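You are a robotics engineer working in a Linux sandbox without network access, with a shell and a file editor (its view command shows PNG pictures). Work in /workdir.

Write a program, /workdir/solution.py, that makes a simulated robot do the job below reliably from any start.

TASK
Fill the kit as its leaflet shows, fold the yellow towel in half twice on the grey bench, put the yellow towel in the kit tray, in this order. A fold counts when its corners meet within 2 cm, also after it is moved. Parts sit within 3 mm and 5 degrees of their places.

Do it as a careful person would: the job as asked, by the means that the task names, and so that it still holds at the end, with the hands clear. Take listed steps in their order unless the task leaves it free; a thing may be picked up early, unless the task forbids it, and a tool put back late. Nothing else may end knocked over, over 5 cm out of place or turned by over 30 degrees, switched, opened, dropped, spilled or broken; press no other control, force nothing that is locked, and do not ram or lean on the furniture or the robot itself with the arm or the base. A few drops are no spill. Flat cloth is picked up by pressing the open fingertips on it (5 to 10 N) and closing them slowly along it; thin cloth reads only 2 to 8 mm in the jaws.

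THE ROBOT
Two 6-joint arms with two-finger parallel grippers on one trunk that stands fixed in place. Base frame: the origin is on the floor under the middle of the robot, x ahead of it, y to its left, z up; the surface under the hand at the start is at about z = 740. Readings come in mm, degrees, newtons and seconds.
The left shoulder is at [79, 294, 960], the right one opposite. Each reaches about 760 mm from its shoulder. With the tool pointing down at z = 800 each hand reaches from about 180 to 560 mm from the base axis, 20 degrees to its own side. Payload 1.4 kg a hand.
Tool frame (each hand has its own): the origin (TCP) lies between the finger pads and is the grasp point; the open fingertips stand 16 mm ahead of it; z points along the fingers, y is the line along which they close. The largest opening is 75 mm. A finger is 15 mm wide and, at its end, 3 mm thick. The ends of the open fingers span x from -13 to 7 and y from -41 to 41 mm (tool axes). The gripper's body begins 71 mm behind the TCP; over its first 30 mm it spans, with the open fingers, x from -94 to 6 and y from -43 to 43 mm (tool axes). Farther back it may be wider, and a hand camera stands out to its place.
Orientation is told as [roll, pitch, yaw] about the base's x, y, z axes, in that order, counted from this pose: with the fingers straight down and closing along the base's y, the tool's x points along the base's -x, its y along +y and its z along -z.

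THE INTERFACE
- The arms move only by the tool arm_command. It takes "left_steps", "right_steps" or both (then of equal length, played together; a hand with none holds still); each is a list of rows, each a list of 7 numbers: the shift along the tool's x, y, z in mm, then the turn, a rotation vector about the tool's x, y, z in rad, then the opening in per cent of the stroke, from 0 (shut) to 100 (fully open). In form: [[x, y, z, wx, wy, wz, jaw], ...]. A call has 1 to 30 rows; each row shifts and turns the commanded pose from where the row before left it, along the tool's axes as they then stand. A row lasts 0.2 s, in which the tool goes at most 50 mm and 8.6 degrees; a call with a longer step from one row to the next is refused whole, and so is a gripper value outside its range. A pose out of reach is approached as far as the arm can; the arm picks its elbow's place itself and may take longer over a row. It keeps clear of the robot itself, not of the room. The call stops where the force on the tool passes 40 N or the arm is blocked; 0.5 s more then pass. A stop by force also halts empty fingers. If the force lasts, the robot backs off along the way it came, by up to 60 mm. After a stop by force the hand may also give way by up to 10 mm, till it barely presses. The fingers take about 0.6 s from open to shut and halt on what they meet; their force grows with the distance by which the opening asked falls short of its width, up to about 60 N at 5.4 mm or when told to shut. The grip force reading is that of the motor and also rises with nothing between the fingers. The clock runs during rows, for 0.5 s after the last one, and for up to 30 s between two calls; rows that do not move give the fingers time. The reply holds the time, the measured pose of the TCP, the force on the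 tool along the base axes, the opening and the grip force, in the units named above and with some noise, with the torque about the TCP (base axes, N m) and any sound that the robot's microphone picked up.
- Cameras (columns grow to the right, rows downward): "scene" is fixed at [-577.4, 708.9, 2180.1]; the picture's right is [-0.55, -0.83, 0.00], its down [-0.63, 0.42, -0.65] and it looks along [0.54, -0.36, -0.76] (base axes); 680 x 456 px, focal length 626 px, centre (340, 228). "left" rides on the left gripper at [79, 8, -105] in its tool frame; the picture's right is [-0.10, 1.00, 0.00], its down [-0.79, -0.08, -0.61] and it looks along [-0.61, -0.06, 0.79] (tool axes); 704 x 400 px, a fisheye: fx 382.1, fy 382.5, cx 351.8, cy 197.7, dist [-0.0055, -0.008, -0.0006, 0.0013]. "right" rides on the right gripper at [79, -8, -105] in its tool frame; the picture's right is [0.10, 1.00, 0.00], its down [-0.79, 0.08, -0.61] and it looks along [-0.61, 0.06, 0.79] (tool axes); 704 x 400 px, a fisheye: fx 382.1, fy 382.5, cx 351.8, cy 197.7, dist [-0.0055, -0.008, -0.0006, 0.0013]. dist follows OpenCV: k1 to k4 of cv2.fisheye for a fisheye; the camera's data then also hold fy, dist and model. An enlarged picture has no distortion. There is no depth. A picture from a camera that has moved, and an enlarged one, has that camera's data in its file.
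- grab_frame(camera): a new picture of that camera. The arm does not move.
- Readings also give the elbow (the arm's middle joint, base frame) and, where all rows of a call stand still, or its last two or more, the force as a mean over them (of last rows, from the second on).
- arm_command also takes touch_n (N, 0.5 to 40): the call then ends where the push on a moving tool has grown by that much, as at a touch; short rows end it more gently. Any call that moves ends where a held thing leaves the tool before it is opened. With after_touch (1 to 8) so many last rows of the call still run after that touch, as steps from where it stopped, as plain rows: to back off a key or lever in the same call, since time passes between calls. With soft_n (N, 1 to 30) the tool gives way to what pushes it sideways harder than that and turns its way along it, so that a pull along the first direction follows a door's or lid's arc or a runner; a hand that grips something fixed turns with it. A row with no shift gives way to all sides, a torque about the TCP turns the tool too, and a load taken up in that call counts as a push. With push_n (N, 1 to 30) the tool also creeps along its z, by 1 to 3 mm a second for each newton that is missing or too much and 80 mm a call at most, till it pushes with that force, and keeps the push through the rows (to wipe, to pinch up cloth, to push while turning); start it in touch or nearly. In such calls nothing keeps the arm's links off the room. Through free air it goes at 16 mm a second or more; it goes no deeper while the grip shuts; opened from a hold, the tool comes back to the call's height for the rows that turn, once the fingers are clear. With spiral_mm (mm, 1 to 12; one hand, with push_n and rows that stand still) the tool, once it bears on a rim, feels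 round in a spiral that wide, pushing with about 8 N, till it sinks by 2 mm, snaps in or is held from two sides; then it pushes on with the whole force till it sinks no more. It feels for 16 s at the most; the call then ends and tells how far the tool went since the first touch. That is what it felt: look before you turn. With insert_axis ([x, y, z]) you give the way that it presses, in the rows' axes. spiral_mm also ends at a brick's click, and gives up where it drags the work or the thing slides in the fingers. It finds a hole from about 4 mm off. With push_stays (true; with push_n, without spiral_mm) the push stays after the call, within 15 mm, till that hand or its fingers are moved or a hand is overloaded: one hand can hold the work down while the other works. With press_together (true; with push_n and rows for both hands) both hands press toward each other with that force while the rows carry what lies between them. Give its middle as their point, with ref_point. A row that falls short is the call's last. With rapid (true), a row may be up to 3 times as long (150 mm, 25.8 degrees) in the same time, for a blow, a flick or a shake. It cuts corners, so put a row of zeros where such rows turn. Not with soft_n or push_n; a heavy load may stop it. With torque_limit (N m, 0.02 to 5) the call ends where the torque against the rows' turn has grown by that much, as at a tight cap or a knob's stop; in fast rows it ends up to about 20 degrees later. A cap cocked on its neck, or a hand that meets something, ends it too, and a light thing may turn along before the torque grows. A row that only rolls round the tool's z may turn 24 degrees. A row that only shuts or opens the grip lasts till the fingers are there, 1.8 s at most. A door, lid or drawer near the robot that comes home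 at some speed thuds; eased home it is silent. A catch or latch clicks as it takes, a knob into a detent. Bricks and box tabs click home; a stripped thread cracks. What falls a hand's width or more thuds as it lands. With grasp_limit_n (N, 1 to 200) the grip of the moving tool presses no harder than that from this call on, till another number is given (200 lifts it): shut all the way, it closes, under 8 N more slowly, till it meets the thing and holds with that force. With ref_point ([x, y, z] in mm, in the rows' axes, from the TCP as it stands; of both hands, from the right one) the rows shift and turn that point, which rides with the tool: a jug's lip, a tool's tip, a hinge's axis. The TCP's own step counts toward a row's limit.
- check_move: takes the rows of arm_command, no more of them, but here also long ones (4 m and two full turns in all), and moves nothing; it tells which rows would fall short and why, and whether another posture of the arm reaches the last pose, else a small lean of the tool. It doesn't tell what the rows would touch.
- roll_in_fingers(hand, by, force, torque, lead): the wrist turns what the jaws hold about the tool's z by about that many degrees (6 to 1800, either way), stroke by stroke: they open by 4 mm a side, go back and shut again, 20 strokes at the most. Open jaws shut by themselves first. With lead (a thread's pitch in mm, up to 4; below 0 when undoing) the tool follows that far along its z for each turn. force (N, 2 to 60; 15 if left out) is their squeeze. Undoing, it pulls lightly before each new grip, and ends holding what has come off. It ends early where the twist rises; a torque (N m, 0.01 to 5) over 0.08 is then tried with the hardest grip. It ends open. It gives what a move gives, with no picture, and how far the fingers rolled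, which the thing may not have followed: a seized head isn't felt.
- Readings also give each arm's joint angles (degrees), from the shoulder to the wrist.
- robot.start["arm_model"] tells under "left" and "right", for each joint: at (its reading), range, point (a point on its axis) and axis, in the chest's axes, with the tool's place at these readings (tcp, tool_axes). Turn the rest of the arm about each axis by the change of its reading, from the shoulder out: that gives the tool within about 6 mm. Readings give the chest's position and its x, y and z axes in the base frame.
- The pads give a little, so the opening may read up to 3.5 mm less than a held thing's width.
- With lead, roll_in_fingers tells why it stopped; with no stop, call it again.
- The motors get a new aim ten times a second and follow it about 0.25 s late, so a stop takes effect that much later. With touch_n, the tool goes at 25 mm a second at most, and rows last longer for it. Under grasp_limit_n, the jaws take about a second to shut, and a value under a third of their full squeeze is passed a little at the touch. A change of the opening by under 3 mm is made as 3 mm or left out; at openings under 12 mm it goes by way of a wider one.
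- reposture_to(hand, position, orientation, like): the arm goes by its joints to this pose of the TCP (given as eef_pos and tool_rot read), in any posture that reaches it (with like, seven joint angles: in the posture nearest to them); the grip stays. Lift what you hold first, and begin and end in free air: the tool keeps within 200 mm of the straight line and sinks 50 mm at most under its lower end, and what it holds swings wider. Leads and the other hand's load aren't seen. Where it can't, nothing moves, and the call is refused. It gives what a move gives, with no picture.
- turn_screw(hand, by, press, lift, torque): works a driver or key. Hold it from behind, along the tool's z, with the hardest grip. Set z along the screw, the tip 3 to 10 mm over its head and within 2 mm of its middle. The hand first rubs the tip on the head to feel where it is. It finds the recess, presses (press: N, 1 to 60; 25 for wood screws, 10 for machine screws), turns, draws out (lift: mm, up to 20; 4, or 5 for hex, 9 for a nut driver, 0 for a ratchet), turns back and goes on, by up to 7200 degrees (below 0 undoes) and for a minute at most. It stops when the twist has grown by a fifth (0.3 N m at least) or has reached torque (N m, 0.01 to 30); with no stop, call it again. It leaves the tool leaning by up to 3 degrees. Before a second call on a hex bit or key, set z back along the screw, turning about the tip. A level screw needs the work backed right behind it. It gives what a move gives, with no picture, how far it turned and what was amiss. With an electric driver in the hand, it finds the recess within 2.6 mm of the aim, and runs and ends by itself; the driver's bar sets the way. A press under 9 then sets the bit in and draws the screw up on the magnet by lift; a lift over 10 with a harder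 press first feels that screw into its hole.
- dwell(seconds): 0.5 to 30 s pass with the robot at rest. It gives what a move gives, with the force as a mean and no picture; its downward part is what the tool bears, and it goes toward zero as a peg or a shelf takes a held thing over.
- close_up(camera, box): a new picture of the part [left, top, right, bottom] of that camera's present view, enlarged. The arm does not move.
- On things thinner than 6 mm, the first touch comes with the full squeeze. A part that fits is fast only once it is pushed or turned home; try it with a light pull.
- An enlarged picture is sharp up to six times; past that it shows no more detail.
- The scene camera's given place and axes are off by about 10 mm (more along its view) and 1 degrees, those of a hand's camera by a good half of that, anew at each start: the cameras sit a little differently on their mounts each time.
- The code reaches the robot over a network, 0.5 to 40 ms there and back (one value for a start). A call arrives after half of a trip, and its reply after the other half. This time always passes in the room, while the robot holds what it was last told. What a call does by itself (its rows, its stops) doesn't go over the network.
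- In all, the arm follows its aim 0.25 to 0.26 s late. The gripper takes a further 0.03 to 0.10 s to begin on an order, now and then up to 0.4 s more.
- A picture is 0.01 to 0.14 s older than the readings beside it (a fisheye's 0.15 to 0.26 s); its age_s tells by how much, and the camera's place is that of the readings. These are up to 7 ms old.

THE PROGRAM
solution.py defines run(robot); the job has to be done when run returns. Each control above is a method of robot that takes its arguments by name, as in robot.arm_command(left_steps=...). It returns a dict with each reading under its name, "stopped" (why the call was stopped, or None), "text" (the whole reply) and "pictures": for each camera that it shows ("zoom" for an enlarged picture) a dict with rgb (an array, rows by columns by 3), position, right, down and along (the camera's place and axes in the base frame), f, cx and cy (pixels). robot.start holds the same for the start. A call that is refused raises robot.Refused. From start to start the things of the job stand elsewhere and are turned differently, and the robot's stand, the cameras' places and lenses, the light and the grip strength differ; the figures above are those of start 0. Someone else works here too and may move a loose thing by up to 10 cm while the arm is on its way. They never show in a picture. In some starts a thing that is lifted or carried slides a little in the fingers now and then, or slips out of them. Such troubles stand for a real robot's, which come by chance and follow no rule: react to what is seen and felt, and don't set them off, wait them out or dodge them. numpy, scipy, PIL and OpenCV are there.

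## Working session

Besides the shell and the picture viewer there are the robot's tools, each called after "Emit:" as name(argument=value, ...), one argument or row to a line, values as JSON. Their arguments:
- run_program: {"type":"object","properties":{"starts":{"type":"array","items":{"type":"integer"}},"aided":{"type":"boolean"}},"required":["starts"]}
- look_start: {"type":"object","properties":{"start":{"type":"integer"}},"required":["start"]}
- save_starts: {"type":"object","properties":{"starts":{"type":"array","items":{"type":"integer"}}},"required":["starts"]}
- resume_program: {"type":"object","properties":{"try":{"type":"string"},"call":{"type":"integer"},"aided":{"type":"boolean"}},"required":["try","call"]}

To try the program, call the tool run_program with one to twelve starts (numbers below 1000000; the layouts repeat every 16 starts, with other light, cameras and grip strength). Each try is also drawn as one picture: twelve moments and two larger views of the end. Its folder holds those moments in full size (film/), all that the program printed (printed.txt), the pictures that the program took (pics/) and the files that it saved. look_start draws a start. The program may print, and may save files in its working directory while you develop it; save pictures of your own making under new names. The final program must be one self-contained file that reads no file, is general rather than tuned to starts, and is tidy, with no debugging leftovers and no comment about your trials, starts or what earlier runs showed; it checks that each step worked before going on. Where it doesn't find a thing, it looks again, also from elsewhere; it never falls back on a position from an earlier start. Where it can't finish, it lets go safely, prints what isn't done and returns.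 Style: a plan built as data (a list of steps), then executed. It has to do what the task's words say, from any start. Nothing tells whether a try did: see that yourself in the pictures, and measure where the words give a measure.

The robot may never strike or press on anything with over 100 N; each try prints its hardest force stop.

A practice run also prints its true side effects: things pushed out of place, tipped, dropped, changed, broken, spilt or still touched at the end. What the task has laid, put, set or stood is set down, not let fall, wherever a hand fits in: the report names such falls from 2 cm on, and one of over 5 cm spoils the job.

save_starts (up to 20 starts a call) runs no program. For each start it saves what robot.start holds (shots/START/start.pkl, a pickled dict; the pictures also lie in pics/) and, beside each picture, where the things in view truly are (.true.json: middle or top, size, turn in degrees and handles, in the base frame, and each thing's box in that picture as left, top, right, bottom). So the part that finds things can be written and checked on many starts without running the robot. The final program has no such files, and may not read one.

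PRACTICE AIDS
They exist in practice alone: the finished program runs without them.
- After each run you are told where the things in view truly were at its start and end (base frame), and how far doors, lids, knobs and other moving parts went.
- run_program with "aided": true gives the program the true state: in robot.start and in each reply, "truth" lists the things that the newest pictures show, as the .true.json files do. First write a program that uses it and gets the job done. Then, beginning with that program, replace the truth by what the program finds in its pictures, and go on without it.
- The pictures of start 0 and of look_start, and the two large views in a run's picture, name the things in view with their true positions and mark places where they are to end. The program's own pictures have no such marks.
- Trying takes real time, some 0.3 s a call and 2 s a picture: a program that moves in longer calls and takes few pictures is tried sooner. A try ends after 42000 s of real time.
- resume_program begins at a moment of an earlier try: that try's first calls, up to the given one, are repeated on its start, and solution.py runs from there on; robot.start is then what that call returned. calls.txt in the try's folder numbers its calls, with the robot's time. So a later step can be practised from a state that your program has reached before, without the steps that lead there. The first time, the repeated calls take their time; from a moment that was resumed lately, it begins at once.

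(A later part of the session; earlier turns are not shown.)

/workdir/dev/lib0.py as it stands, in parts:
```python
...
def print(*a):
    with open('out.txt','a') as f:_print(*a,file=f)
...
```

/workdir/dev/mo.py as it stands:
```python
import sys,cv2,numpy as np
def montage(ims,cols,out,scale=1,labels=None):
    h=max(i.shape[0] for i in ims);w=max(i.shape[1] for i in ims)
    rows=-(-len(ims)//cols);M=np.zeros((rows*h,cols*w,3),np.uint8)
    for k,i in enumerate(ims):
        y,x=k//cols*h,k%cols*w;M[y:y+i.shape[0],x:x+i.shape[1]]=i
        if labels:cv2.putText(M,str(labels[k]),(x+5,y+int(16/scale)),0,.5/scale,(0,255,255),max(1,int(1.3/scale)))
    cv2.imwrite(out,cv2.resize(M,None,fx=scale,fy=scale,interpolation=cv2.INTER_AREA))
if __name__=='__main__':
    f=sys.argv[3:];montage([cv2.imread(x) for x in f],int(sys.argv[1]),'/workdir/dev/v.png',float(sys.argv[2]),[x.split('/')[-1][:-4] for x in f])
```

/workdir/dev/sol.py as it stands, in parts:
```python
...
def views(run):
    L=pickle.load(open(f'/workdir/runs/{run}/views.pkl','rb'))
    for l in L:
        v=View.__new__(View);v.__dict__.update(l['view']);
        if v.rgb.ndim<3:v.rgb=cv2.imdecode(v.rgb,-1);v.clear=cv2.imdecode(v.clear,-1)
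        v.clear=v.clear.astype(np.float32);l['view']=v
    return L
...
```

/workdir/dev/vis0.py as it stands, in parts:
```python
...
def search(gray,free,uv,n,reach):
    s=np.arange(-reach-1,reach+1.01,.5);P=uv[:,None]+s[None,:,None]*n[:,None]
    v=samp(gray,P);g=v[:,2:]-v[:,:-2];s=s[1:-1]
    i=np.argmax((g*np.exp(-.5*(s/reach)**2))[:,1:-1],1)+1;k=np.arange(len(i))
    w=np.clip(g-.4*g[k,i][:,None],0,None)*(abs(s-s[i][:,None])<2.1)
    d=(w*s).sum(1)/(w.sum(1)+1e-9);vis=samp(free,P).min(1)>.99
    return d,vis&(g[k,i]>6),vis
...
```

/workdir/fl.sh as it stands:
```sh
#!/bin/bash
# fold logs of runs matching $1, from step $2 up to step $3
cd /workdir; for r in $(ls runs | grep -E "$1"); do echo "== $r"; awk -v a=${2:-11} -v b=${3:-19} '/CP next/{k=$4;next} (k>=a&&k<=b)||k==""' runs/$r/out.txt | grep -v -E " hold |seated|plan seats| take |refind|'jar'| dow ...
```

Emit:
run_program(
  starts=[0,1,3,4,6,7,10,11,12,13,14,15],
  aided=true,
)

```text
start 0: the program ran to its end; ended at 1218 s after 477 calls; force stops 0; side effects: none; picture: runs/147_start0/film.png
truly, at the start (base frame, mm): red plum stamp middle [372.0, -189.0, 760.0], turned 6.0 degrees; blue wave stamp middle [398.0, -303.0, 760.0], turned 167.0 degrees; green pine stamp middle [606.0, -168.0, 760.0], turned 37.0 degrees; purple iris stamp middle [316.0, -292.0, 760.0], turned 147.0 degrees; red ink jar middle [464.0, -340.0, 760.0], turned 137.0 degrees; blue ink jar middle [444.0, -231.0, 760.0], turned 59.0 degrees; green ink jar middle [509.0, -223.0, 760.0], turned 87.0 degrees; yellow towel middle [476.0, 320.0, 761.0], its own corners [[503.0, 335.0, 741.0], [512.0, 238.0, 748.0], [498.0, 262.0, 789.0], [377.0, 364.0, 741.0]], 28% lying open; grey bench top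 [585.0, 180.0, 740.0], turned 90.0 degrees; kit tray top [499.0, -5.0, 745.0], turned 90.0 degrees; kit tray middle [445.0, -5.0, 753.0], turned -90.0 degrees
truly, at the end (base frame, mm): red plum stamp middle [309.0, 68.0, 765.0], turned -89.0 degrees; blue wave stamp middle [310.0, 16.0, 765.0], turned -89.0 degrees; green pine stamp middle [310.0, -36.0, 765.0], turned -89.0 degrees; purple iris stamp middle [311.0, -88.0, 765.0], turned -89.0 degrees; red ink jar middle [360.0, 55.0, 765.0], turned -116.0 degrees; blue ink jar middle [361.0, -9.0, 765.0], turned -27.0 degrees; green ink jar middle [362.0, -73.0, 765.0], turned 132.0 degrees; yellow towel middle [497.0, -1.0, 749.0], its own corners [[587.0, 55.0, 746.0], [585.0, 62.0, 747.0], [581.0, 65.0, 753.0], [583.0, 62.0, 757.0]], 27% lying open; grey bench top [585.0, 180.0, 740.0], turned 90.0 degrees; kit tray top [501.0, -6.0, 745.0], turned 91.0 degrees

start 1: the program ran to its end; ended at 843 s after 360 calls; force stops 0; side effects: none; picture: runs/147_start1/film.png
truly, at the start (base frame, mm): red plum stamp middle [551.0, -199.0, 760.0], turned -67.0 degrees; blue wave stamp middle [334.0, -167.0, 760.0], turned 156.0 degrees; green pine stamp middle [480.0, -362.0, 760.0], turned -59.0 degrees; purple iris stamp middle [310.0, -283.0, 760.0], turned 82.0 degrees; red ink jar middle [302.0, -226.0, 760.0], turned -63.0 degrees; blue ink jar middle [540.0, -277.0, 760.0], turned -150.0 degrees; green ink jar middle [447.0, -282.0, 760.0], turned 86.0 degrees; yellow towel middle [399.0, 375.0, 759.0], its own corners [[425.0, 394.0, 741.0], [435.0, 286.0, 743.0], [425.0, 311.0, 793.0], [273.0, 464.0, 741.0]], 28% lying open; grey bench top [535.0, 180.0, 740.0], turned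 90.0 degrees; kit tray top [449.0, -5.0, 745.0], turned 90.0 degrees; kit tray middle [395.0, -5.0, 753.0], turned -90.0 degrees
truly, at the end (base frame, mm): red plum stamp middle [264.0, -276.0, 765.0], turned -92.0 degrees; blue wave stamp middle [263.0, -328.0, 765.0], turned -92.0 degrees; green pine stamp middle [262.0, -381.0, 765.0], turned -91.0 degrees; purple iris stamp middle [260.0, -433.0, 765.0], turned -91.0 degrees; red ink jar middle [314.0, -292.0, 765.0], turned 10.0 degrees; blue ink jar middle [314.0, -355.0, 765.0], turned -76.0 degrees; green ink jar middle [311.0, -418.0, 765.0], turned 9.0 degrees; yellow towel middle [368.0, -8.0, 745.0], its own corners [[333.0, -191.0, 744.0], [339.0, -140.0, 741.0], [520.0, 72.0, 741.0], [526.0, 79.0, 744.0]], 51% lying open; grey bench top [535.0, 180.0, 740.0], turned 90.0 degrees; kit tray top [452.0, -358.0, 745.0], turned 89.0 degrees; kit tray middle [398.0, -357.0, 753.0], turned -91.0 degrees; kit leaflet middle [724.0, -20.0, 873.0], turned -85.0 degrees

start 3: the program ran to its end; ended at 1364 s after 553 calls; force stops 0; side effects: none; picture: runs/147_start3/film.png
truly, at the start (base frame, mm): red plum stamp middle [469.0, -462.0, 760.0], turned 153.0 degrees; blue wave stamp middle [343.0, -427.0, 760.0], turned -110.0 degrees; green pine stamp middle [434.0, -355.0, 760.0], turned -116.0 degrees; purple iris stamp middle [275.0, -371.0, 760.0], turned -157.0 degrees; red ink jar middle [602.0, -404.0, 760.0], turned 125.0 degrees; blue ink jar middle [350.0, -339.0, 760.0], turned 105.0 degrees; green ink jar middle [608.0, -285.0, 760.0], turned 156.0 degrees; yellow towel middle [365.0, 190.0, 760.0], its own corners [[384.0, 218.0, 741.0], [400.0, 116.0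, 745.0], [392.0, 127.0, 783.0], [249.0, 248.0, 741.0]], 27% lying open; grey bench top [535.0, 30.0, 740.0], turned 90.0 degrees; kit tray top [449.0, -155.0, 745.0], turned 90.0 degrees; kit tray middle [395.0, -155.0, 753.0], turned -90.0 degrees
truly, at the end (base frame, mm): red plum stamp middle [267.0, -317.0, 765.0], turned -91.0 degrees; blue wave stamp middle [266.0, -369.0, 765.0], turned -91.0 degrees; green pine stamp middle [265.0, -421.0, 765.0], turned -91.0 degrees; purple iris stamp middle [264.0, -473.0, 765.0], turned -91.0 degrees; red ink jar middle [318.0, -332.0, 765.0], turned -102.0 degrees; blue ink jar middle [316.0, -395.0, 765.0], turned 119.0 degrees; green ink jar middle [315.0, -459.0, 765.0], turned -85.0 degrees; yellow towel middle [373.0, 20.0, 748.0], its own corners [[312.0, -136.0, 741.0], [309.0, -117.0, 741.0], [493.0, 117.0, 741.0], [513.0, 87.0, 741.0]], 43% lying open; grey bench top [535.0, 30.0, 740.0], turned 90.0 degrees; kit tray top [455.0, -397.0, 745.0], turned 89.0 degrees; kit leaflet middle [741.0, -22.0, 873.0], turned -97.0 degrees; kit tray middle [401.0, -397.0, 753.0], turned -91.0 degrees

start 4: the program ran to its end; ended at 1363 s after 532 calls; force stops 0; side effects: none; picture: runs/147_start4/film.png
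truly, at the start (base frame, mm): red plum stamp middle [222.0, -255.0, 760.0], turned -29.0 degrees; blue wave stamp middle [512.0, -288.0, 760.0], turned -136.0 degrees; green pine stamp middle [409.0, -389.0, 760.0], turned -167.0 degrees; purple iris stamp middle [223.0, -311.0, 760.0], turned 173.0 degrees; red ink jar middle [353.0, -318.0, 760.0], turned -147.0 degrees; blue ink jar middle [319.0, -389.0, 760.0], turned -154.0 degrees; green ink jar middle [565.0, -317.0, 760.0], turned -4.0 degrees; yellow towel middle [437.0, 305.0, 761.0], its own corners [[471.0, 307.0, 741.0], [433.0, 221.0, 749.0], [431.0, 230.0, 781.0], [374.0, 445.0, 741.0]], 29% lying open; grey bench top [535.0, 80.0, 740.0], turned 90.0 degrees; kit tray top [449.0, -105.0, 745.0], turned 90.0 degrees; kit tray middle [395.0, -105.0, 753.0], turned -90.0 degrees
truly, at the end (base frame, mm): red plum stamp middle [264.0, -312.0, 765.0], turned -90.0 degrees; blue wave stamp middle [264.0, -363.0, 765.0], turned -91.0 degrees; green pine stamp middle [263.0, -416.0, 765.0], turned -90.0 degrees; purple iris stamp middle [262.0, -468.0, 765.0], turned -91.0 degrees; red ink jar middle [315.0, -327.0, 765.0], turned -118.0 degrees; blue ink jar middle [314.0, -391.0, 765.0], turned -110.0 degrees; green ink jar middle [313.0, -455.0, 765.0], turned 70.0 degrees; yellow towel middle [387.0, 17.0, 748.0], its own corners [[532.0, 105.0, 741.0], [470.0, 112.0, 749.0], [357.0, -139.0, 741.0], [356.0, -140.0, 753.0]], 43% lying open; grey bench top [535.0, 80.0, 740.0], turned 90.0 degrees; kit tray top [454.0, -392.0, 745.0], turned 89.0 degrees; kit leaflet middle [736.0, -17.0, 873.0], turned -90.0 degrees; kit tray middle [400.0, -392.0, 753.0], turned -91.0 degrees

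start 6: the program ran to its end; ended at 1162 s after 455 calls; force stops 0; side effects: none; picture: runs/147_start6/film.png
truly, at the start (base frame, mm): red plum stamp middle [323.0, -384.0, 760.0], turned 69.0 degrees; blue wave stamp middle [600.0, -374.0, 760.0], turned -72.0 degrees; green pine stamp middle [373.0, -404.0, 760.0], turned 176.0 degrees; purple iris stamp middle [329.0, -480.0, 760.0], turned 167.0 degrees; red ink jar middle [482.0, -445.0, 760.0], turned 16.0 degrees; blue ink jar middle [387.0, -516.0, 760.0], turned 17.0 degrees; green ink jar middle [554.0, -443.0, 760.0], turned 67.0 degrees; yellow towel middle [415.0, 136.0, 760.0], its own corners [[443.0, 154.0, 741.0], [408.0, 50.0, 752.0], [431.0, 61.0, 792.0], [341.0, 261.0, 741.0]], 26% lying open; grey bench top [585.0, -20.0, 740.0], turned 90.0 degrees; kit tray top [499.0, -205.0, 745.0], turned 90.0 degrees; kit tray middle [445.0, -205.0, 753.0], turned -90.0 degrees
truly, at the end (base frame, mm): red plum stamp middle [312.0, -324.0, 765.0], turned -90.0 degrees; blue wave stamp middle [312.0, -376.0, 765.0], turned -90.0 degrees; green pine stamp middle [312.0, -428.0, 765.0], turned -90.0 degrees; purple iris stamp middle [311.0, -481.0, 765.0], turned -90.0 degrees; red ink jar middle [363.0, -338.0, 765.0], turned 31.0 degrees; blue ink jar middle [362.0, -402.0, 765.0], turned -28.0 degrees; green ink jar middle [363.0, -466.0, 765.0], turned -171.0 degrees; yellow towel middle [389.0, 15.0, 755.0], its own corners [[334.0, -117.0, 743.0], [331.0, -128.0, 741.0], [493.0, 122.0, 741.0], [492.0, 117.0, 743.0]], 32% lying open; grey bench top [585.0, -20.0, 740.0], turned 90.0 degrees; kit tray top [502.0, -402.0, 745.0], turned 90.0 degrees; kit tray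 middle [448.0, -402.0, 753.0], turned -90.0 degrees; kit leaflet middle [780.0, -172.0, 873.0], turned -94.0 degrees

start 7: the program ran to its end; ended at 746 s after 353 calls; force stops 0; side effects: none; picture: runs/147_start7/film.png
truly, at the start (base frame, mm): red plum stamp middle [451.0, -370.0, 760.0], turned 154.0 degrees; blue wave stamp middle [568.0, -199.0, 760.0], turned -55.0 degrees; green pine stamp middle [654.0, -255.0, 760.0], turned 27.0 degrees; purple iris stamp middle [410.0, -156.0, 760.0], turned -72.0 degrees; red ink jar middle [733.0, -232.0, 760.0], turned -146.0 degrees; blue ink jar middle [547.0, -281.0, 760.0], turned 126.0 degrees; green ink jar middle [435.0, -262.0, 760.0], turned 105.0 degrees; yellow towel middle [435.0, 380.0, 759.0], its own corners [[459.0, 392.0, 741.0], [424.0, 289.0, 741.0], [448.0, 324.0, 782.0], [360.0, 477.0, 741.0]], 24% lying open; grey bench top [635.0, 180.0, 740.0], turned 90.0 degrees; kit tray top [549.0, -5.0, 745.0], turned 90.0 degrees; kit tray middle [495.0, -5.0, 753.0], turned -90.0 degrees
truly, at the end (base frame, mm): red plum stamp middle [365.0, -277.0, 765.0], turned -90.0 degrees; blue wave stamp middle [365.0, -329.0, 765.0], turned -90.0 degrees; green pine stamp middle [364.0, -381.0, 765.0], turned -90.0 degrees; purple iris stamp middle [363.0, -434.0, 765.0], turned -90.0 degrees; red ink jar middle [416.0, -291.0, 765.0], turned -147.0 degrees; blue ink jar middle [416.0, -356.0, 765.0], turned -160.0 degrees; green ink jar middle [414.0, -420.0, 765.0], turned 149.0 degrees; yellow towel middle [460.0, -133.0, 748.0], its own corners [[552.0, -76.0, 741.0], [531.0, -54.0, 744.0], [526.0, -50.0, 744.0], [527.0, -56.0, 746.0]], 28% lying open; grey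 bench top [635.0, 180.0, 740.0], turned 90.0 degrees; kit tray top [554.0, -357.0, 745.0], turned 90.0 degrees; kit tray middle [500.0, -356.0, 753.0], turned -90.0 degrees; kit leaflet middle [834.0, 150.0, 873.0], turned -84.0 degrees

start 10: the program ran to its end; ended at 831 s after 391 calls; force stops 0; side effects: none; picture: runs/147_start10/film.png
truly, at the start (base frame, mm): red plum stamp middle [310.0, -403.0, 760.0], turned -28.0 degrees; blue wave stamp middle [598.0, -376.0, 760.0], turned -109.0 degrees; green pine stamp middle [544.0, -471.0, 760.0], turned -115.0 degrees; purple iris stamp middle [427.0, -497.0, 760.0], turned 57.0 degrees; red ink jar middle [487.0, -341.0, 760.0], turned 179.0 degrees; blue ink jar middle [467.0, -406.0, 760.0], turned -47.0 degrees; green ink jar middle [683.0, -385.0, 760.0], turned 134.0 degrees; yellow towel middle [446.0, 258.0, 761.0], its own corners [[474.0, 273.0, 741.0], [459.0, 171.0, 755.0], [434.0, 174.0, 765.0], [379.0, 389.0, 741.0]], 27% lying open; grey bench top [585.0, 30.0, 740.0], turned 90.0 degrees; kit tray top [499.0, -155.0, 745.0], turned 90.0 degrees; kit tray middle [445.0, -155.0, 753.0], turned -90.0 degrees
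truly, at the end (base frame, mm): red plum stamp middle [314.0, -318.0, 765.0], turned -91.0 degrees; blue wave stamp middle [314.0, -370.0, 765.0], turned -90.0 degrees; green pine stamp middle [314.0, -422.0, 765.0], turned -91.0 degrees; purple iris stamp middle [313.0, -475.0, 765.0], turned -90.0 degrees; red ink jar middle [365.0, -332.0, 765.0], turned 179.0 degrees; blue ink jar middle [365.0, -397.0, 765.0], turned 59.0 degrees; green ink jar middle [364.0, -462.0, 765.0], turned 118.0 degrees; yellow towel middle [382.0, 20.0, 750.0], its own corners [[319.0, -131.0, 741.0], [327.0, -120.0, 741.0], [456.0, 156.0, 741.0], [506.0, 114.0, 741.0]], 38% lying open; grey bench top [585.0, 30.0, 740.0], turned 90.0 degrees; kit tray top [503.0, -397.0, 745.0], turned 90.0 degrees; kit leaflet middle [728.0, -120.0, 873.0], turned -89.0 degrees; kit tray middle [449.0, -397.0, 753.0], turned -90.0 degrees

start 11: the program ran to its end; ended at 917 s after 413 calls; force stops 0; side effects: none; picture: runs/147_start11/film.png
truly, at the start (base frame, mm): red plum stamp middle [572.0, -308.0, 760.0], turned -174.0 degrees; blue wave stamp middle [640.0, -223.0, 760.0], turned 39.0 degrees; green pine stamp middle [423.0, -368.0, 760.0], turned 5.0 degrees; purple iris stamp middle [440.0, -276.0, 760.0], turned 77.0 degrees; red ink jar middle [359.0, -236.0, 760.0], turned 89.0 degrees; blue ink jar middle [669.0, -369.0, 760.0], turned 170.0 degrees; green ink jar middle [510.0, -262.0, 760.0], turned -135.0 degrees; yellow towel middle [484.0, 264.0, 761.0], its own corners [[507.0, 295.0, 741.0], [512.0, 177.0, 745.0], [497.0, 196.0, 800.0], [373.0, 349.0, 741.0]], 26% lying open; grey bench top [635.0, 130.0, 740.0], turned 90.0 degrees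; kit tray top [549.0, -55.0, 745.0], turned 90.0 degrees; kit tray middle [495.0, -55.0, 753.0], turned -90.0 degrees
truly, at the end (base frame, mm): red plum stamp middle [358.0, 15.0, 765.0], turned -89.0 degrees; blue wave stamp middle [359.0, -37.0, 765.0], turned -89.0 degrees; green pine stamp middle [360.0, -89.0, 765.0], turned -89.0 degrees; purple iris stamp middle [361.0, -141.0, 765.0], turned -89.0 degrees; red ink jar middle [409.0, 1.0, 765.0], turned 116.0 degrees; blue ink jar middle [410.0, -62.0, 765.0], turned -179.0 degrees; green ink jar middle [412.0, -126.0, 765.0], turned -138.0 degrees; yellow towel middle [557.0, -74.0, 749.0], its own corners [[632.0, -12.0, 746.0], [638.0, -2.0, 750.0], [636.0, 2.0, 751.0], [637.0, -11.0, 752.0]], 27% lying open; grey bench top [635.0, 130.0, 740.0], turned 90.0 degrees; kit tray top [550.0, -59.0, 745.0], turned 91.0 degrees

start 12: the program ran to its end; ended at 712 s after 317 calls; force stops 0; side effects: none; picture: runs/147_start12/film.png
truly, at the start (base frame, mm): red plum stamp middle [544.0, -384.0, 760.0], turned -145.0 degrees; blue wave stamp middle [236.0, -366.0, 760.0], turned -152.0 degrees; green pine stamp middle [437.0, -390.0, 760.0], turned 10.0 degrees; purple iris stamp middle [486.0, -334.0, 760.0], turned -20.0 degrees; red ink jar middle [313.0, -261.0, 760.0], turned 162.0 degrees; blue ink jar middle [334.0, -370.0, 760.0], turned -70.0 degrees; green ink jar middle [480.0, -277.0, 760.0], turned 2.0 degrees; yellow towel middle [368.0, 324.0, 759.0], its own corners [[394.0, 341.0, 741.0], [380.0, 239.0, 746.0], [397.0, 271.0, 793.0], [275.0, 432.0, 741.0]], 26% lying open; grey bench top [535.0, 80.0, 740.0], turned 90.0 degrees; kit tray top [449.0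, -105.0, 745.0], turned 90.0 degrees; kit tray middle [395.0, -105.0, 753.0], turned -90.0 degrees
truly, at the end (base frame, mm): red plum stamp middle [265.0, -317.0, 765.0], turned -91.0 degrees; blue wave stamp middle [264.0, -371.0, 765.0], turned -91.0 degrees; green pine stamp middle [263.0, -422.0, 765.0], turned -90.0 degrees; purple iris stamp middle [262.0, -474.0, 765.0], turned -91.0 degrees; red ink jar middle [316.0, -333.0, 765.0], turned 162.0 degrees; blue ink jar middle [314.0, -397.0, 765.0], turned -146.0 degrees; green ink jar middle [314.0, -461.0, 765.0], turned -89.0 degrees; yellow towel middle [389.0, -13.0, 744.0], its own corners [[376.0, -206.0, 741.0], [345.0, -178.0, 741.0], [519.0, 109.0, 741.0], [528.0, 46.0, 743.0]], 54% lying open; grey bench top [535.0, 80.0, 740.0], turned 90.0 degrees; kit tray top [454.0, -399.0, 745.0], turned 89.0 degrees; kit tray middle [400.0, -398.0, 753.0], turned -91.0 degrees

start 13: the program ran to its end; ended at 897 s after 397 calls; force stops 0; side effects: none; picture: runs/147_start13/film.png
truly, at the start (base frame, mm): red plum stamp middle [718.0, -157.0, 760.0], turned -113.0 degrees; blue wave stamp middle [350.0, -208.0, 760.0], turned 11.0 degrees; green pine stamp middle [687.0, -241.0, 760.0], turned -31.0 degrees; purple iris stamp middle [463.0, -267.0, 760.0], turned -54.0 degrees; red ink jar middle [565.0, -260.0, 760.0], turned 40.0 degrees; blue ink jar middle [496.0, -368.0, 760.0], turned 31.0 degrees; green ink jar middle [362.0, -284.0, 760.0], turned -12.0 degrees; yellow towel middle [428.0, 282.0, 761.0], its own corners [[457.0, 287.0, 741.0], [433.0, 188.0, 755.0], [425.0, 210.0, 794.0], [332.0, 401.0, 741.0]], 28% lying open; grey bench top [585.0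, 130.0, 740.0], turned 90.0 degrees; kit tray top [499.0, -55.0, 745.0], turned 90.0 degrees; kit tray middle [445.0, -55.0, 753.0], turned -90.0 degrees
truly, at the end (base frame, mm): red plum stamp middle [318.0, -318.0, 765.0], turned -91.0 degrees; blue wave stamp middle [317.0, -370.0, 765.0], turned -91.0 degrees; green pine stamp middle [316.0, -422.0, 765.0], turned -91.0 degrees; purple iris stamp middle [315.0, -475.0, 765.0], turned -91.0 degrees; red ink jar middle [369.0, -332.0, 765.0], turned -65.0 degrees; blue ink jar middle [368.0, -396.0, 765.0], turned 134.0 degrees; green ink jar middle [366.0, -461.0, 765.0], turned -121.0 degrees; yellow towel middle [402.0, 14.0, 759.0], its own corners [[470.0, 98.0, 752.0], [356.0, -110.0, 743.0], [352.0, -112.0, 741.0], [471.0, 96.0, 741.0]], 24% lying open; grey bench top [585.0, 130.0, 740.0], turned 90.0 degrees; kit tray top [506.0, -399.0, 745.0], turned 89.0 degrees; kit tray middle [452.0, -398.0, 753.0], turned -91.0 degrees; kit leaflet middle [816.0, 95.0, 873.0], turned -89.0 degrees

start 14: the program ran to its end; ended at 1270 s after 514 calls; force stops 0; side effects: none; picture: runs/147_start14/film.png
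truly, at the start (base frame, mm): red plum stamp middle [508.0, -364.0, 760.0], turned 20.0 degrees; blue wave stamp middle [716.0, -202.0, 760.0], turned -113.0 degrees; green pine stamp middle [366.0, -326.0, 760.0], turned -123.0 degrees; purple iris stamp middle [332.0, -246.0, 760.0], turned 19.0 degrees; red ink jar middle [454.0, -298.0, 760.0], turned 61.0 degrees; blue ink jar middle [425.0, -220.0, 760.0], turned 34.0 degrees; green ink jar middle [284.0, -323.0, 760.0], turned 16.0 degrees; yellow towel middle [472.0, 237.0, 761.0], its own corners [[501.0, 253.0, 742.0], [480.0, 156.0, 746.0], [487.0, 171.0, 790.0], [400.0, 325.0, 741.0]], 25% lying open; grey bench top [585.0, 130.0, 740.0], turned 90.0 degrees; kit tray top [499.0, -55.0, 745.0], turned 90.0 degrees; kit tray middle [445.0, -55.0, 753.0], turned -90.0 degrees
truly, at the end (base frame, mm): red plum stamp middle [316.0, -315.0, 765.0], turned -92.0 degrees; blue wave stamp middle [315.0, -367.0, 765.0], turned -92.0 degrees; green pine stamp middle [313.0, -418.0, 765.0], turned -91.0 degrees; purple iris stamp middle [312.0, -471.0, 765.0], turned -91.0 degrees; red ink jar middle [366.0, -330.0, 765.0], turned 75.0 degrees; blue ink jar middle [364.0, -395.0, 765.0], turned 32.0 degrees; green ink jar middle [363.0, -457.0, 765.0], turned 152.0 degrees; yellow towel middle [502.0, -384.0, 752.0], its own corners [[597.0, -348.0, 746.0], [604.0, -377.0, 747.0], [610.0, -361.0, 753.0], [559.0, -363.0, 762.0]], 27% lying open; grey bench top [585.0, 130.0, 740.0], turned 90.0 degrees; kit tray top [504.0, -397.0, 745.0], turned 89.0 degrees; kit tray middle [450.0, -396.0, 753.0], turned -91.0 degrees; kit leaflet middle [743.0, 60.0, 873.0], turned -88.0 degrees

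start 15: the program ran to its end; ended at 1635 s after 651 calls; force stops 0; side effects: none; picture: runs/147_start15/film.png
truly, at the start (base frame, mm): red plum stamp middle [614.0, -334.0, 760.0], turned -79.0 degrees; blue wave stamp middle [350.0, -277.0, 760.0], turned 97.0 degrees; green pine stamp middle [711.0, -236.0, 760.0], turned -129.0 degrees; purple iris stamp middle [368.0, -354.0, 760.0], turned -96.0 degrees; red ink jar middle [537.0, -265.0, 760.0], turned 67.0 degrees; blue ink jar middle [427.0, -309.0, 760.0], turned 27.0 degrees; green ink jar middle [475.0, -469.0, 760.0], turned 50.0 degrees; yellow towel middle [439.0, 262.0, 761.0], its own corners [[463.0, 266.0, 741.0], [458.0, 172.0, 743.0], [462.0, 208.0, 787.0], [337.0, 334.0, 741.0]], 27% lying open; grey bench top [635.0, 80.0, 740.0], turned 90.0 degrees; kit tray top [549.0, -105.0, 745.0], turned 90.0 degrees; kit tray middle [495.0, -105.0, 753.0], turned -90.0 degrees
truly, at the end (base frame, mm): red plum stamp middle [366.0, -317.0, 765.0], turned -91.0 degrees; blue wave stamp middle [365.0, -369.0, 765.0], turned -90.0 degrees; green pine stamp middle [365.0, -422.0, 765.0], turned -91.0 degrees; purple iris stamp middle [365.0, -473.0, 765.0], turned -91.0 degrees; red ink jar middle [417.0, -332.0, 765.0], turned 97.0 degrees; blue ink jar middle [417.0, -395.0, 765.0], turned 102.0 degrees; green ink jar middle [416.0, -460.0, 765.0], turned 64.0 degrees; yellow towel middle [420.0, 25.0, 754.0], its own corners [[331.0, -83.0, 743.0], [317.0, -75.0, 741.0], [522.0, 108.0, 741.0], [519.0, 99.0, 743.0]], 28% lying open; grey bench top [635.0, 80.0, 740.0], turned 90.0 degrees; kit tray top [556.0, -397.0, 745.0], turned 90.0 degrees; kit tray middle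 [502.0, -396.0, 753.0], turned -90.0 degrees; kit leaflet middle [852.0, 1.0, 873.0], turned -92.0 degrees
```

```bash
cd /workdir && python3 sm.py ^147
```

```text
147_start0 .25 T .41 H255 .75 S312x320/36 <<233:the towel does not lie flat>> .92 H249 .86 S272x328/14 <<270:the towel does not lie flat>> .84 H256 .76 S239x325/44 S307x333/5 S306x331/8 S306x331/8 <<341:the towel does not lie flat>> .97 H258 .82 S313x334/5 F1@403(157x336/4 e3,8) F2@433(87x162/8 e26) TRAY@456(167x158/13 e14) t2198
147_start1 .28 T .41 H305 .61 H249 .8 S251x319/23 <<266:the towel does not lie flat>> .78 x H253 .76 S277x317/31 S304x326/13 S310x331/5 F1@358(153x329/13 e9,51) <<359:the towel's corners do not meet>> t1445
147_start10 .28 T .6 H234 .72 x H254 .77 S312x332/12 <<277:the towel does not lie flat>> .97 x H257 .86 S312x335/11 S313x334/10 x F1@367(154x331/12 e13,58) x x <<386:fingers did not catch the cloth>> STOP@388: t1520
147_start11 .26 T .67 H241 .77 S284x321/18 S310x330/22 S308x328/5 S309x330/6 F1@339(156x338/4 e9,35) F2@369(69x154/7 e31) TRAY@391(160x155/8 e16) t1690
147_start12 .26 T .35 H302 .64 H235 .84 S291x321/22 S296x330/17 S295x330/16 S299x332/14 F1@315(172x333/28 e41,63) <<316:the towel's corners do not meet>> t1070
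147_start13 .27 T .55 H275 .72 H232 .77 H233 .94 S329x314/6 F1@367(168x315/4 e7,11) x x x <<392:fingers did not catch the cloth>> STOP@394: t1619
147_start14 .24 T .42 H319 .48 x H206 .44 H289 .52 H214 .8 S326x307/34 S331x315/25 S330x314/26 S330x316/21 <<376:the towel does not lie flat>> .97 H236 .76 S268x298/29 S331x314/6 F1@448(168x316/5 e4,5) x F2@486(87x169/8 e55) TRAY@509(158x173/10 e52) <<513:towel is not inside the bay>> t2543
147_start15 .25 T .45 H332 .67 H262 .84 S276x327/24 S308x330/11 <<308:the towel does not lie flat>> .96 H255 .89 S310x333/10 <<352:the towel does not lie flat>> .97 x H254 <<378:not get where they were sent>> .71 H250 .86 S311x333/8 <<422:the towel does not lie flat>> .98 H257 .77 S265x325/27 <<461:the towel does not lie flat>> .84 x H258 .91 S310x332/10 <<508:the towel does not lie flat>> .97 H256 .88 S302x334/16 <<545:the towel does not lie flat>> .95 x H260 .73 S293x333/12 S300x336/8 F1@628(155x334/4 e2,9) <<646:fingers did not catch the cloth>> t2950
147_start3 .27 T .39 H215 .47 H240 .4 H219 .43 H252 .49 H219 .51 H263 .51 <<397:towel does not lie open yet>> .52 H224 .5 H310 .6 H266 .84 S305x333/12 S309x333/5 F1@529(151x333/11 e17,31) x <<548:fingers did not catch the cloth>> t2942
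147_start4 .29 T .5 H224 .69 H208 .72 H211 Ra <<258:not get where they were sent>> .28 T .31 T .39 H273 .48 H210 .63 H256 .68 x H227 .8 S312x334/7 <<425:the towel does not lie flat>> .97 x H261 .83 S295x330/24 S311x332/5 F1@509(152x330/9 e12,57) x <<527:fingers did not catch the cloth>> t2895
147_start6 .25 T .51 x H119 .51 H209 Ra <<239:not get where they were sent>> .32 H239 .32 T .47 H304 .43 H221 .63 H239 .71 H258 .81 S296x322/28 S309x332/6 F1@431(156x333/3 e1,2) x x <<450:fingers did not catch the cloth>> STOP@452: t2635
147_start7 .23 T .46 H228 .73 S278x323/33 <<254:the towel does not lie flat>> .83 H253 .8 S305x334/12 F1@314(154x334/7 e4,21) F2@347(84x172/17 e37) <<351:the towel's corners do not meet>> t1337
```

```bash
cd /workdir && ./fl.sh '^147_start(1|10|11|12|3|4|7|0)$' 12 13 'free|pinch' 170; cd dev; cat vt.py | head -30
```

```text
== 147_start0
390: F1 ['l',-81,0,'r',-261,9] [[5,-119,1],[-3,124,2]] [[-137,169,1],[135,170,2],[138,-166,1],[-130,-167,6]]
392: hung 2.3/12.0N z146 2.3/12.5N z148 [[-4,-235,7],[-20,-217,7],[172,47,6],[175,41,9]]
394: laid 2.3/11.9N z6 2.3/12.4N z10 [[-86,-190,3],[-86,-187,1],[93,97,1],[94,93,8]]
403: shape 0.49 [-60 -5] -32 [157 336] 4 [21,6,4,3] [[-86,-190,3],[-86,-187,1],[93,97,1],[94,92,8]]
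== 147_start1
343: F1 ['r',-268,9,'l',-88,0] [[-3,121,2],[-18,-119,2]] [[95,-180,4],[-145,-164,6],[-132,169,3],[139,152,1]]
345: hung 2.3/11.4N z148 2.3/11.3N z151 [[40,-238,19],[34,-163,23],[194,40,7],[206,41,13]]
347: laid 2.3/10.9N z10 2.3/11.9N z13 [[-61,-186,4],[-56,-135,1],[125,77,1],[131,84,3]]
358: shape 0.48 [-24 -7] -36 [153 329] 13 [12,2,7,-3] [[-62,-186,4],[-56,-135,1],[125,77,1],[131,84,4]]
359: FAIL check the first fold the towel's corners do not meet
== 147_start10
354: F1 ['r',-265,0,'l',-265,0] [[-4,123,4],[-7,-121,-0]] [[122,-167,1],[-143,-156,3],[-119,177,1],[124,164,1]]
356: hung 3.0/12.5N z145 2.3/12.0N z171 [[-11,-74,41],[-8,-59,34],[161,216,45],[162,187,9]]
358: laid 3.0/12.4N z12 2.3/11.9N z23 [[-76,-27,1],[-72,-15,1],[57,293,1],[96,252,1]]
367: shape 0.48 [-54 153] -30 [154 331] 12 [9,8,9,1] [[-73,-24,1],[-68,-12,1],[47,303,1],[88,261,1]]
391: real time 1520
== 147_start11
326: F1 ['r',-260,6,'l',-80,0] [[-3,124,2],[-7,-126,0]] [[131,-173,1],[-137,-165,8],[-136,169,1],[131,161,1]]
328: hung 2.4/12.1N z141 2.4/11.9N z152 [[-47,-185,34],[-61,-134,22],[122,107,1],[145,81,2]]
330: laid 2.4/12.0N z4 2.4/12.3N z12 [[-116,-139,1],[-119,-104,1],[66,148,1],[65,139,3]]
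339: shape 0.47 [-89 44] -32 [156 338] 4 [46,5,5,4] [[-115,-140,1],[-119,-105,1],[66,148,1],[65,139,2]]
== 147_start12
302: F1 ['r',79,0,'l',-101,6] [[-13,119,3],[-12,-123,1]] [[104,-165,1],[-126,-163,9],[-128,168,7],[136,164,2]]
304: hung 2.4/11.8N z141 2.4/11.8N z150 [[11,-113,1],[25,-112,31],[175,168,39],[216,85,3]]
306: laid 2.4/12.4N z7 2.4/11.1N z10 [[-19,-101,1],[-51,-73,1],[122,215,5],[132,153,4]]
315: shape 0.51 [-0 88] -33 [172 333] 28 [-4,5,36,10] [[-19,-101,1],[-50,-73,1],[124,214,1],[133,151,3]]
316: FAIL check the first fold the towel's corners do not meet
== 147_start3
516: F1 ['r',83,3,'l',83,0] [[-11,128,-2],[-4,-125,-2]] [[128,-173,1],[-135,-167,1],[-124,170,1],[120,162,1]]
518: hung 2.4/12.6N z143 2.4/12.2N z146 [[47,-95,34],[24,-63,31],[167,232,45],[209,191,11]]
520: laid 2.4/12.5N z6 2.7/12.3N z7 [[-31,-33,1],[-42,-16,1],[132,273,1],[145,245,1]]
529: shape 0.47 [-0 153] -31 [151 333] 11 [11,6,12,12] [[-30,-30,1],[-39,-15,1],[133,274,1],[147,246,1]]
553: real time 2942
== 147_start4
495: F1 ['l',83,0,'r',83,3] [[3,-120,1],[-6,126,1]] [[-132,-168,1],[130,-165,1],[134,169,5],[-135,160,11]]
497: hung 2.4/10.9N z144 2.4/10.6N z149 [[239,158,23],[179,128,11],[57,-120,9],[74,-124,12]]
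499: laid 2.4/11.0N z9 2.4/11.0N z9 [[152,213,1],[98,205,4],[-16,-68,1],[-17,-69,13]]
509: shape 0.47 [5 107] -31 [152 330] 9 [-9,4,5,9] [[153,211,1],[96,207,4],[-16,-68,1],[-17,-69,13]]
532: real time 2895
== 147_start7
301: F1 ['r',-78,0,'l',-78,0] [[-8,125,2],[-4,-125,0]] [[126,-161,17],[-137,-166,10],[-137,166,1],[124,169,1]]
303: hung 2.3/11.0N z148 2.3/10.7N z151 [[-26,-233,14],[-48,-215,11],[147,43,10],[153,36,14]]
305: laid 2.3/11.7N z10 2.3/11.0N z15 [[-115,-180,19],[-129,-180,1],[65,86,2],[69,87,4]]
314: shape 0.46 [-85 -7] -34 [154 334] 7 [44,6,7,-3] [[-115,-182,17],[-129,-182,1],[65,86,2],[69,87,4]]
import sys,os
exec(open('/workdir/dev/sol.py').read())
from mo import montage
runs=sorted(os.listdir('/workdir/runs'))
R=runs[-int(sys.argv[1]):] if sys.argv[1].isdigit() and len(sys.argv[1])<3 else [r for r in runs if re.search(sys.argv[1],r)]
ims=[];lab=[]
for r in R:
    for l in views(r):
        if l['tag'] in sys.argv[2].split(','):
            im=l['view'].rgb[...,::-1];k=min(704/im.shape[1],400/im.shape[0]);im=cv2.resize(im,None,fx=k,fy=k,interpolation=cv2.INTER_AREA)[:400,:704];o=np.zeros((400,704,3),np.uint8);o[:im.shape[0],:im.shape[1]]=im;ims.append(o);lab.append(f"{r[:3]}s{r[9:]} {l['n']}")
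s=eval('slice(%s)'%sys.argv[5]) if len(sys.argv)>5 else slice(None)
montage(ims[s],min(len(ims[s]),int(sys.argv[3])),'v.png',float(sys.argv[4]),lab[s])
```

```bash
cd /workdir/dev && cat > v6.py <<'EOF'
import sys,os
exec(open('/workdir/dev/sol.py').read())
from mo import montage
# args: regex, from-step, to-step, cols, scale
ims=[];lab=[];a,b,cols=map(int,sys.argv[2:5])
for r in sorted(os.listdir('/workdir/runs')):
    if not re.search(sys.argv[1],r):continue
    K=[(int(l.split(':')[0]),int(l.split()[3])) for l in open(f'../runs/{r}/out.txt') if 'CP next' in l]
    n0=max([n for n,k in K if k==a] or [0]);n1=min([n for n,k in K if n>n0 and not a<=k<=b] or [9999]);L=[l for l in views(r) if l['tag'] in('snap','close','slant') and n0-1<=l['n']<=n1]
    if len(sys.argv)>6:L=[L[i] for i in eval(sys.argv[6]) if -len(L)<=i<len(L)]
    for l in L[:cols]:
        im=l['view'].rgb[...,::-1];k=min(600/im.shape[1],400/im.shape[0]);im=cv2.resize(im,None,fx=k,fy=k,interpolation=cv2.INTER_AREA)[:400,:600];o=np.zeros((400,600,3),np.uint8);o[:im.shape[0],:im.shape[1]]=im;ims.append(o);lab.append(f"s{r[9:]} {l['n']}")
    while len(ims)%cols:ims.append(0*ims[0]);lab.append('')
montage(ims,cols,'v.png',float(sys.argv[5]),lab)
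EOF
python3 v6.py '^147_start(1|10|11|3|4)$' 12 13 4 0.7
```

```text
(no output)
```

View /workdir/dev/v.png

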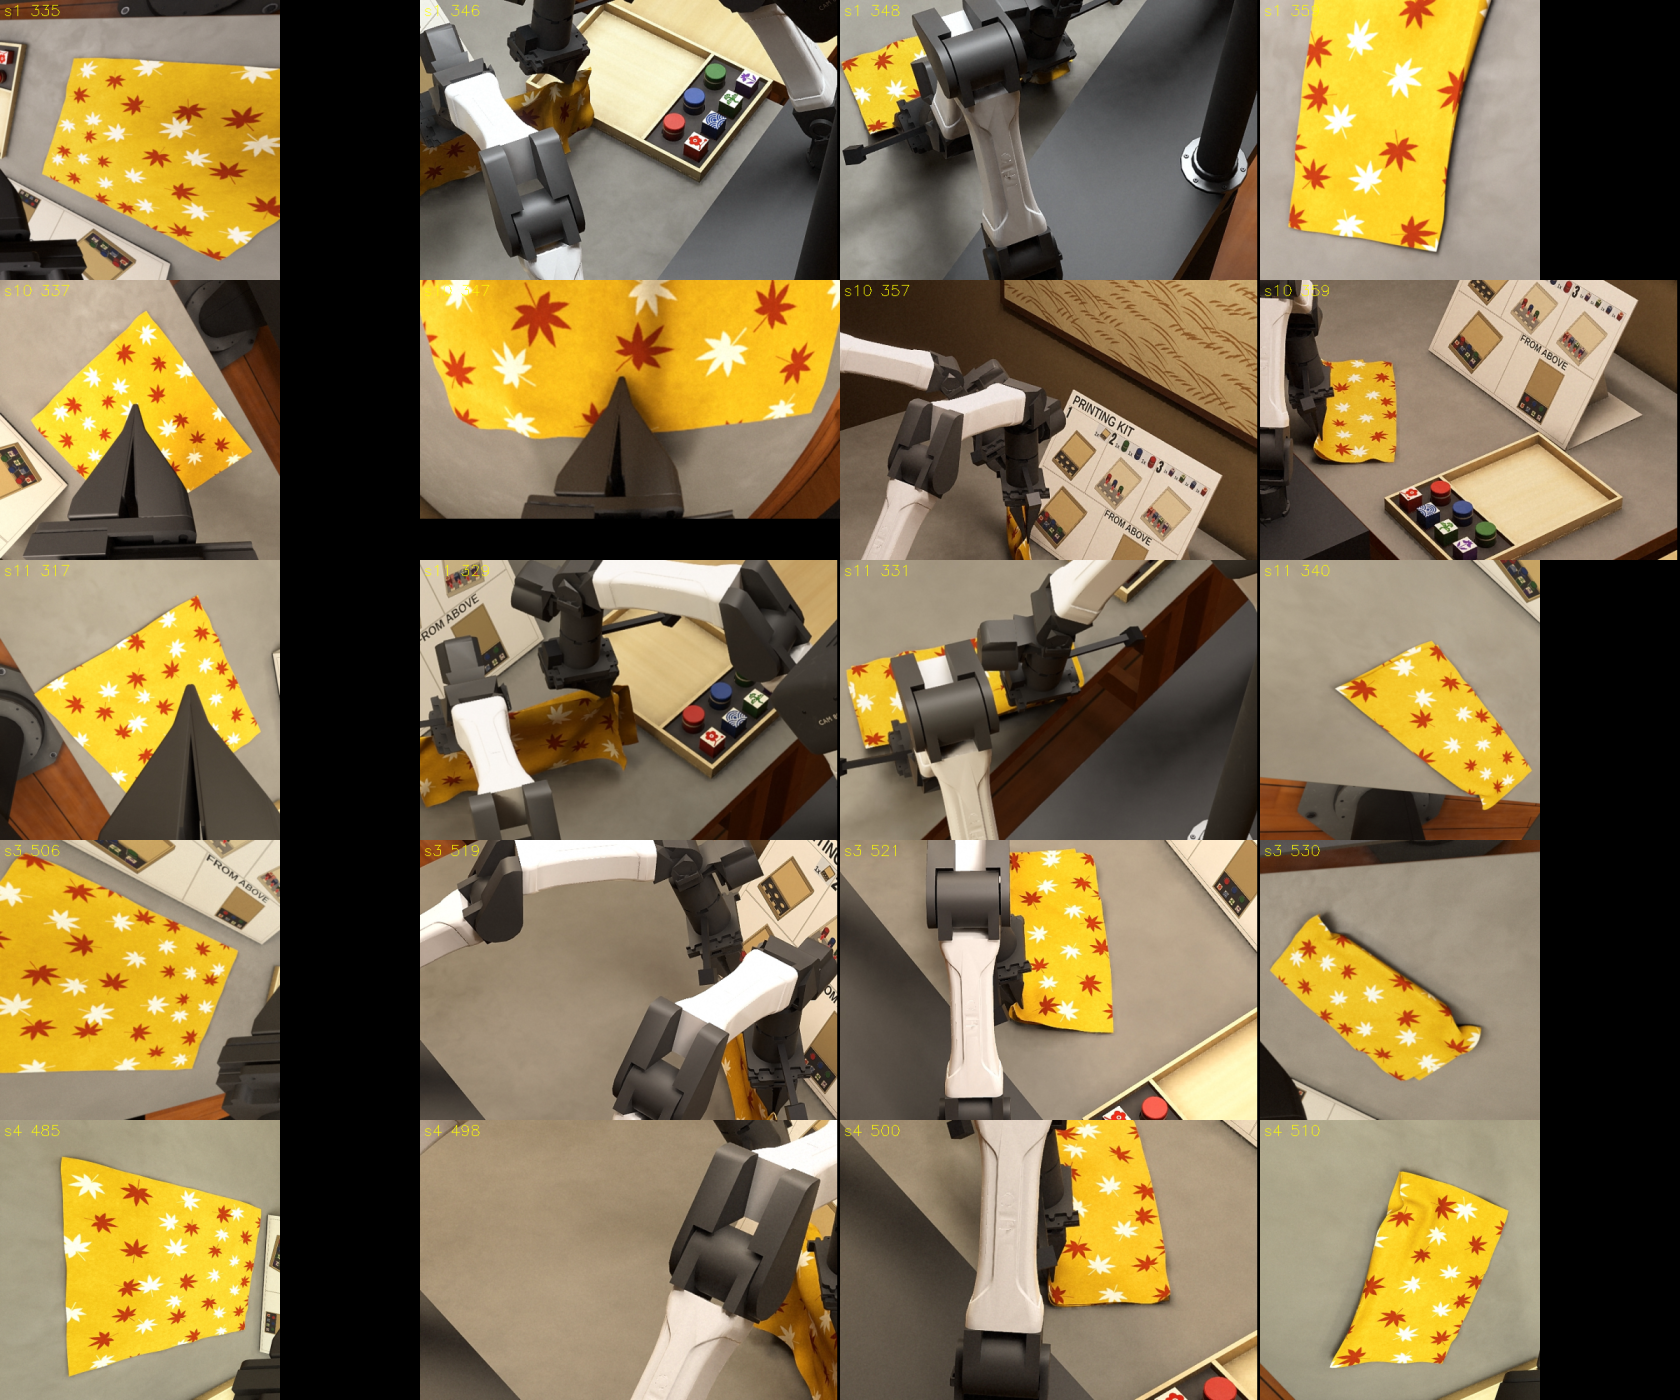

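```bash
cd /workdir/dev && cat > u6.py <<'EOF'
import os,re,sys,numpy as np
for r in sorted(os.listdir('../runs')):
    if not re.search(sys.argv[1],r) or not os.path.exists(f'../runs/{r}/out.txt'):continue
    L=open(f'../runs/{r}/out.txt').read().split('\n');first=True
    for i,l in enumerate(L):
        if ' F1 ' in l and 'hung' in L[i+1] and 'laid' in L[i+2]:
            g=lambda s:np.array(eval(re.findall(r'\[\[[-\d,\[\]]*\]\]$',s.strip())[0]),float)
            try:P,H,E=g(l),g(L[i+1]),g(L[i+2])
            except: continue
            o=[np.argmax(P[:,:2]@d) for d in((-1,-1),(1,-1),(-1,1),(1,1))] # bottom R, top R, bottom L, top L
            P,H,E=P[o],H[o],E[o];y=E[3,:2]-E[1,:2];y/=np.linalg.norm(y);R=np.array([[y[1],-y[0],0],[*y,0],[0,0,1]])
            f=lambda v:'%4d%4d'%tuple((R@v)[:2]);z=re.findall(r' z(-?\d+)',L[i+1]);yaw=dict(re.findall(r"'(.)', (-?\d+)",l))
            print(r[:3],'%2s'%r[9:],''.join('+' if int(yaw.get(h,0))%360<180 else '-' for h in 'rl'),'R z0%3d hung'%P[0,2],f(H[0]-H[1]),'z%3d%3d'%(H[0,2]-int(z[1])+148,H[1,2]-int(z[1])+148),'>',f(E[0]-E[1]),' | L z0%3d hung'%P[2,2],f(H[2]-H[3]),'z%3d%3d'%(H[2,2]-int(z[0])+148,H[3,2]-int(z[0])+148),'>',f(E[2]-E[3]))
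EOF
python3 u6.py '^(13[6-9]|14)'
```

```text
136  0 +- R z0  5 hung  -17  -9 z -5 -5 >   -3  -9  | L z0  9 hung   -7  -9 z -3 -1 >    0  -3
136  1 ++ R z0  1 hung   -4  15 z 16  5 >   -1  10  | L z0 10 hung  -32  -2 z 15 13 >   -2  -2
136 10 ++ R z0  1 hung  -19  -7 z 16 10 >    0   0  | L z0  1 hung    0  -3 z  6  8 >   -5  -4
136 11 ++ R z0  1 hung  -16  12 z  8 18 >   -8   8  | L z0  7 hung  -34   4 z 17 11 >    1   4
136 11 +- R z0  1 hung   -3   0 z 20 11 >    1  -2  | L z0 13 hung  -33  -6 z 14 11 >    0  -9
136 15 +- R z0  3 hung  -69 -16 z 26  8 >   -4  -1  | L z0  2 hung  -35  19 z 13 26 >  -20  20
136  3 -- R z0  8 hung  -12  -9 z  3 -6 >    1  -3  | L z0 21 hung  -22 -19 z  4 21 >  -14 -15
136  6 +- R z0  7 hung  -24  13 z  8  9 >    0   0  | L z0  1 hung   -3   3 z  7 12 >   -1   0
136  7 ++ R z0  1 hung  -14   0 z 13  9 >   -2   1  | L z0  3 hung  -15  13 z 11  6 >   -2   1
137  0 ++ R z0  3 hung   -1 -13 z -1  1 >   -1  -1  | L z0 19 hung  -17  -1 z  5 -3 >    0  -5
137  1 ++ R z0 17 hung  -16  24 z 22 25 >   -2  14  | L z0  1 hung  -11  11 z  8  4 >    4   8
137 10 ++ R z0  1 hung  -12  21 z 13 24 >   -6  11  | L z0  1 hung   -9  15 z  7  9 >   -1   8
137 11 ++ R z0  5 hung  -27   7 z -6 -2 >   -6   5  | L z0 11 hung  -34  -6 z 16 10 >  -41 -20
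137 12 +- R z0  1 hung   -3  -6 z -4 -4 >   -4  -5  | L z0  6 hung  -28  -8 z -6  0 >    2  -5
137 12 +- R z0  1 hung   -4 -11 z  1  3 >   -3  -6  | L z0 15 hung  -27 -14 z  3 -8 >   11 -13
137 13 ++ R z0  1 hung  -14  -9 z 18  0 >  -28 -10  | L z0  1 hung   -6 -18 z -5 11 >   16 -19
137 14 +- R z0  1 hung   -8  -5 z -1 -2 >   -1   1  | L z0  1 hung   -1  -2 z -5 -4 >   -4  -3
137 15 +- R z0  1 hung   -9  19 z 20  4 >   11  24  | L z0  2 hung   -9   3 z 20 14 >    2   0
137  4 ++ R z0  1 hung  -18  -4 z 14  6 >   -1   2  | L z0  7 hung  -26   2 z 18 11 >    1  -6
137  6 +- R z0  1 hung  -10  -8 z  4  2 >    0  -5  | L z0  1 hung    0  -9 z -4 -6 >   -2  -8
139 12 ++ R z0  1 hung  -25   1 z  6  7 >   -3   3  | L z0  4 hung  -16   3 z  6 10 >   -1   3
146  1 ++ R z0  1 hung  -35  12 z 31 34 >  -19   3  | L z0  3 hung  -13   3 z  5  8 >   -3   2
146 10 ++ R z0  1 hung   -1  -4 z 11  8 >   -2   2  | L z0  6 hung  -84  -7 z 22 20 >  -11  -3
146 10 +- R z0  9 hung   -2   9 z -6 -8 >    0  10  | L z0  1 hung  -12  13 z 19 -3 >   18  12
146 10 ++ R z0  9 hung  -25   1 z -2 -7 >    1   3  | L z0  1 hung  -22  -1 z  3 -1 >    0  -3
146 11 +- R z0  2 hung  -22 -10 z  7 15 >   -3   8  | L z0  1 hung  -12   1 z 12 26 >   -7   8
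146 11 +- R z0  6 hung    5 -36 z 40 13 >  -37 -64  | L z0  7 hung  -42  -9 z  6 15 >    4 -11
146 12 -- R z0  5 hung -106  -1 z 32 15 >  -25  -3  | L z0  3 hung  -24  -5 z  4  6 >   -9   0
146 13 ++ R z0  1 hung   -4  -4 z 24 15 >   -1   1  | L z0  1 hung  -13   3 z -2 -3 >   -2   0
146 14 +- R z0  5 hung  -18  -1 z  2 -5 >    1   2  | L z0  1 hung   -8  -3 z -3 -3 >   -3  -1
146  3 ++ R z0  2 hung  -29   7 z 11 10 >   -3   0  | L z0  1 hung   -4  24 z  9 27 >   20  18
146  6 +- R z0  1 hung  -21  -1 z 11 14 >   -3  -1  | L z0  1 hung  -20  -4 z  6 10 >   -5  -2
146  7 ++ R z0  1 hung  -18   1 z 17 10 >    0   0  | L z0  1 hung -149 -37 z 53 23 >  -57  24
147  0 +- R z0  6 hung   -5   3 z  9  6 >   -2   2  | L z0  1 hung  -23   6 z  9  9 >   -1   2
147  1 +- R z0  6 hung  -48  57 z 20 16 >  -25  44  | L z0  3 hung   -9  -7 z  7 13 >    0  -9
147 10 ++ R z0  3 hung   -5  14 z 11 18 >   -2  12  | L z0  1 hung  -16  24 z 48 12 >  -54  14
147 11 +- R z0  8 hung  -39  35 z 18 30 >  -21  27  | L z0  1 hung  -33   9 z  8  9 >   -4   8
147 12 +- R z0  9 hung   11   8 z 29 -1 >  -41   7  | L z0  7 hung  -77  50 z 46 10 >  -40  48
147 13 +- R z0  1 hung   -8  -3 z -5 -6 >   -5  -4  | L z0  1 hung  -11  -7 z -6  2 >    0  -5
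147 14 +- R z0  1 hung  -31  -6 z -2 -3 >   -1  -1  | L z0  1 hung   -4  -4 z  0  0 >   -2  -3
147 15 -- R z0  8 hung  -25 -14 z  8  7 >   -8  -7  | L z0  1 hung   -5   4 z  9 17 >    1  -1
147  3 ++ R z0  1 hung  -36  14 z 33 36 >  -18   8  | L z0  1 hung  -57  12 z 50 16 >  -25  16
147  4 ++ R z0  1 hung  -43 -50 z 22 10 >  -46 -28  | L z0 11 hung  -17  -2 z 16 13 >    0   1
147  6 +- R z0  1 hung   -2   2 z  9  4 >    0   0  | L z0  1 hung  -10   3 z 11 11 >   -2   0
147  7 -- R z0 10 hung  -28   2 z  8 11 >  -11  -7  | L z0  1 hung   -8   2 z 10 14 >   -2  -3
```

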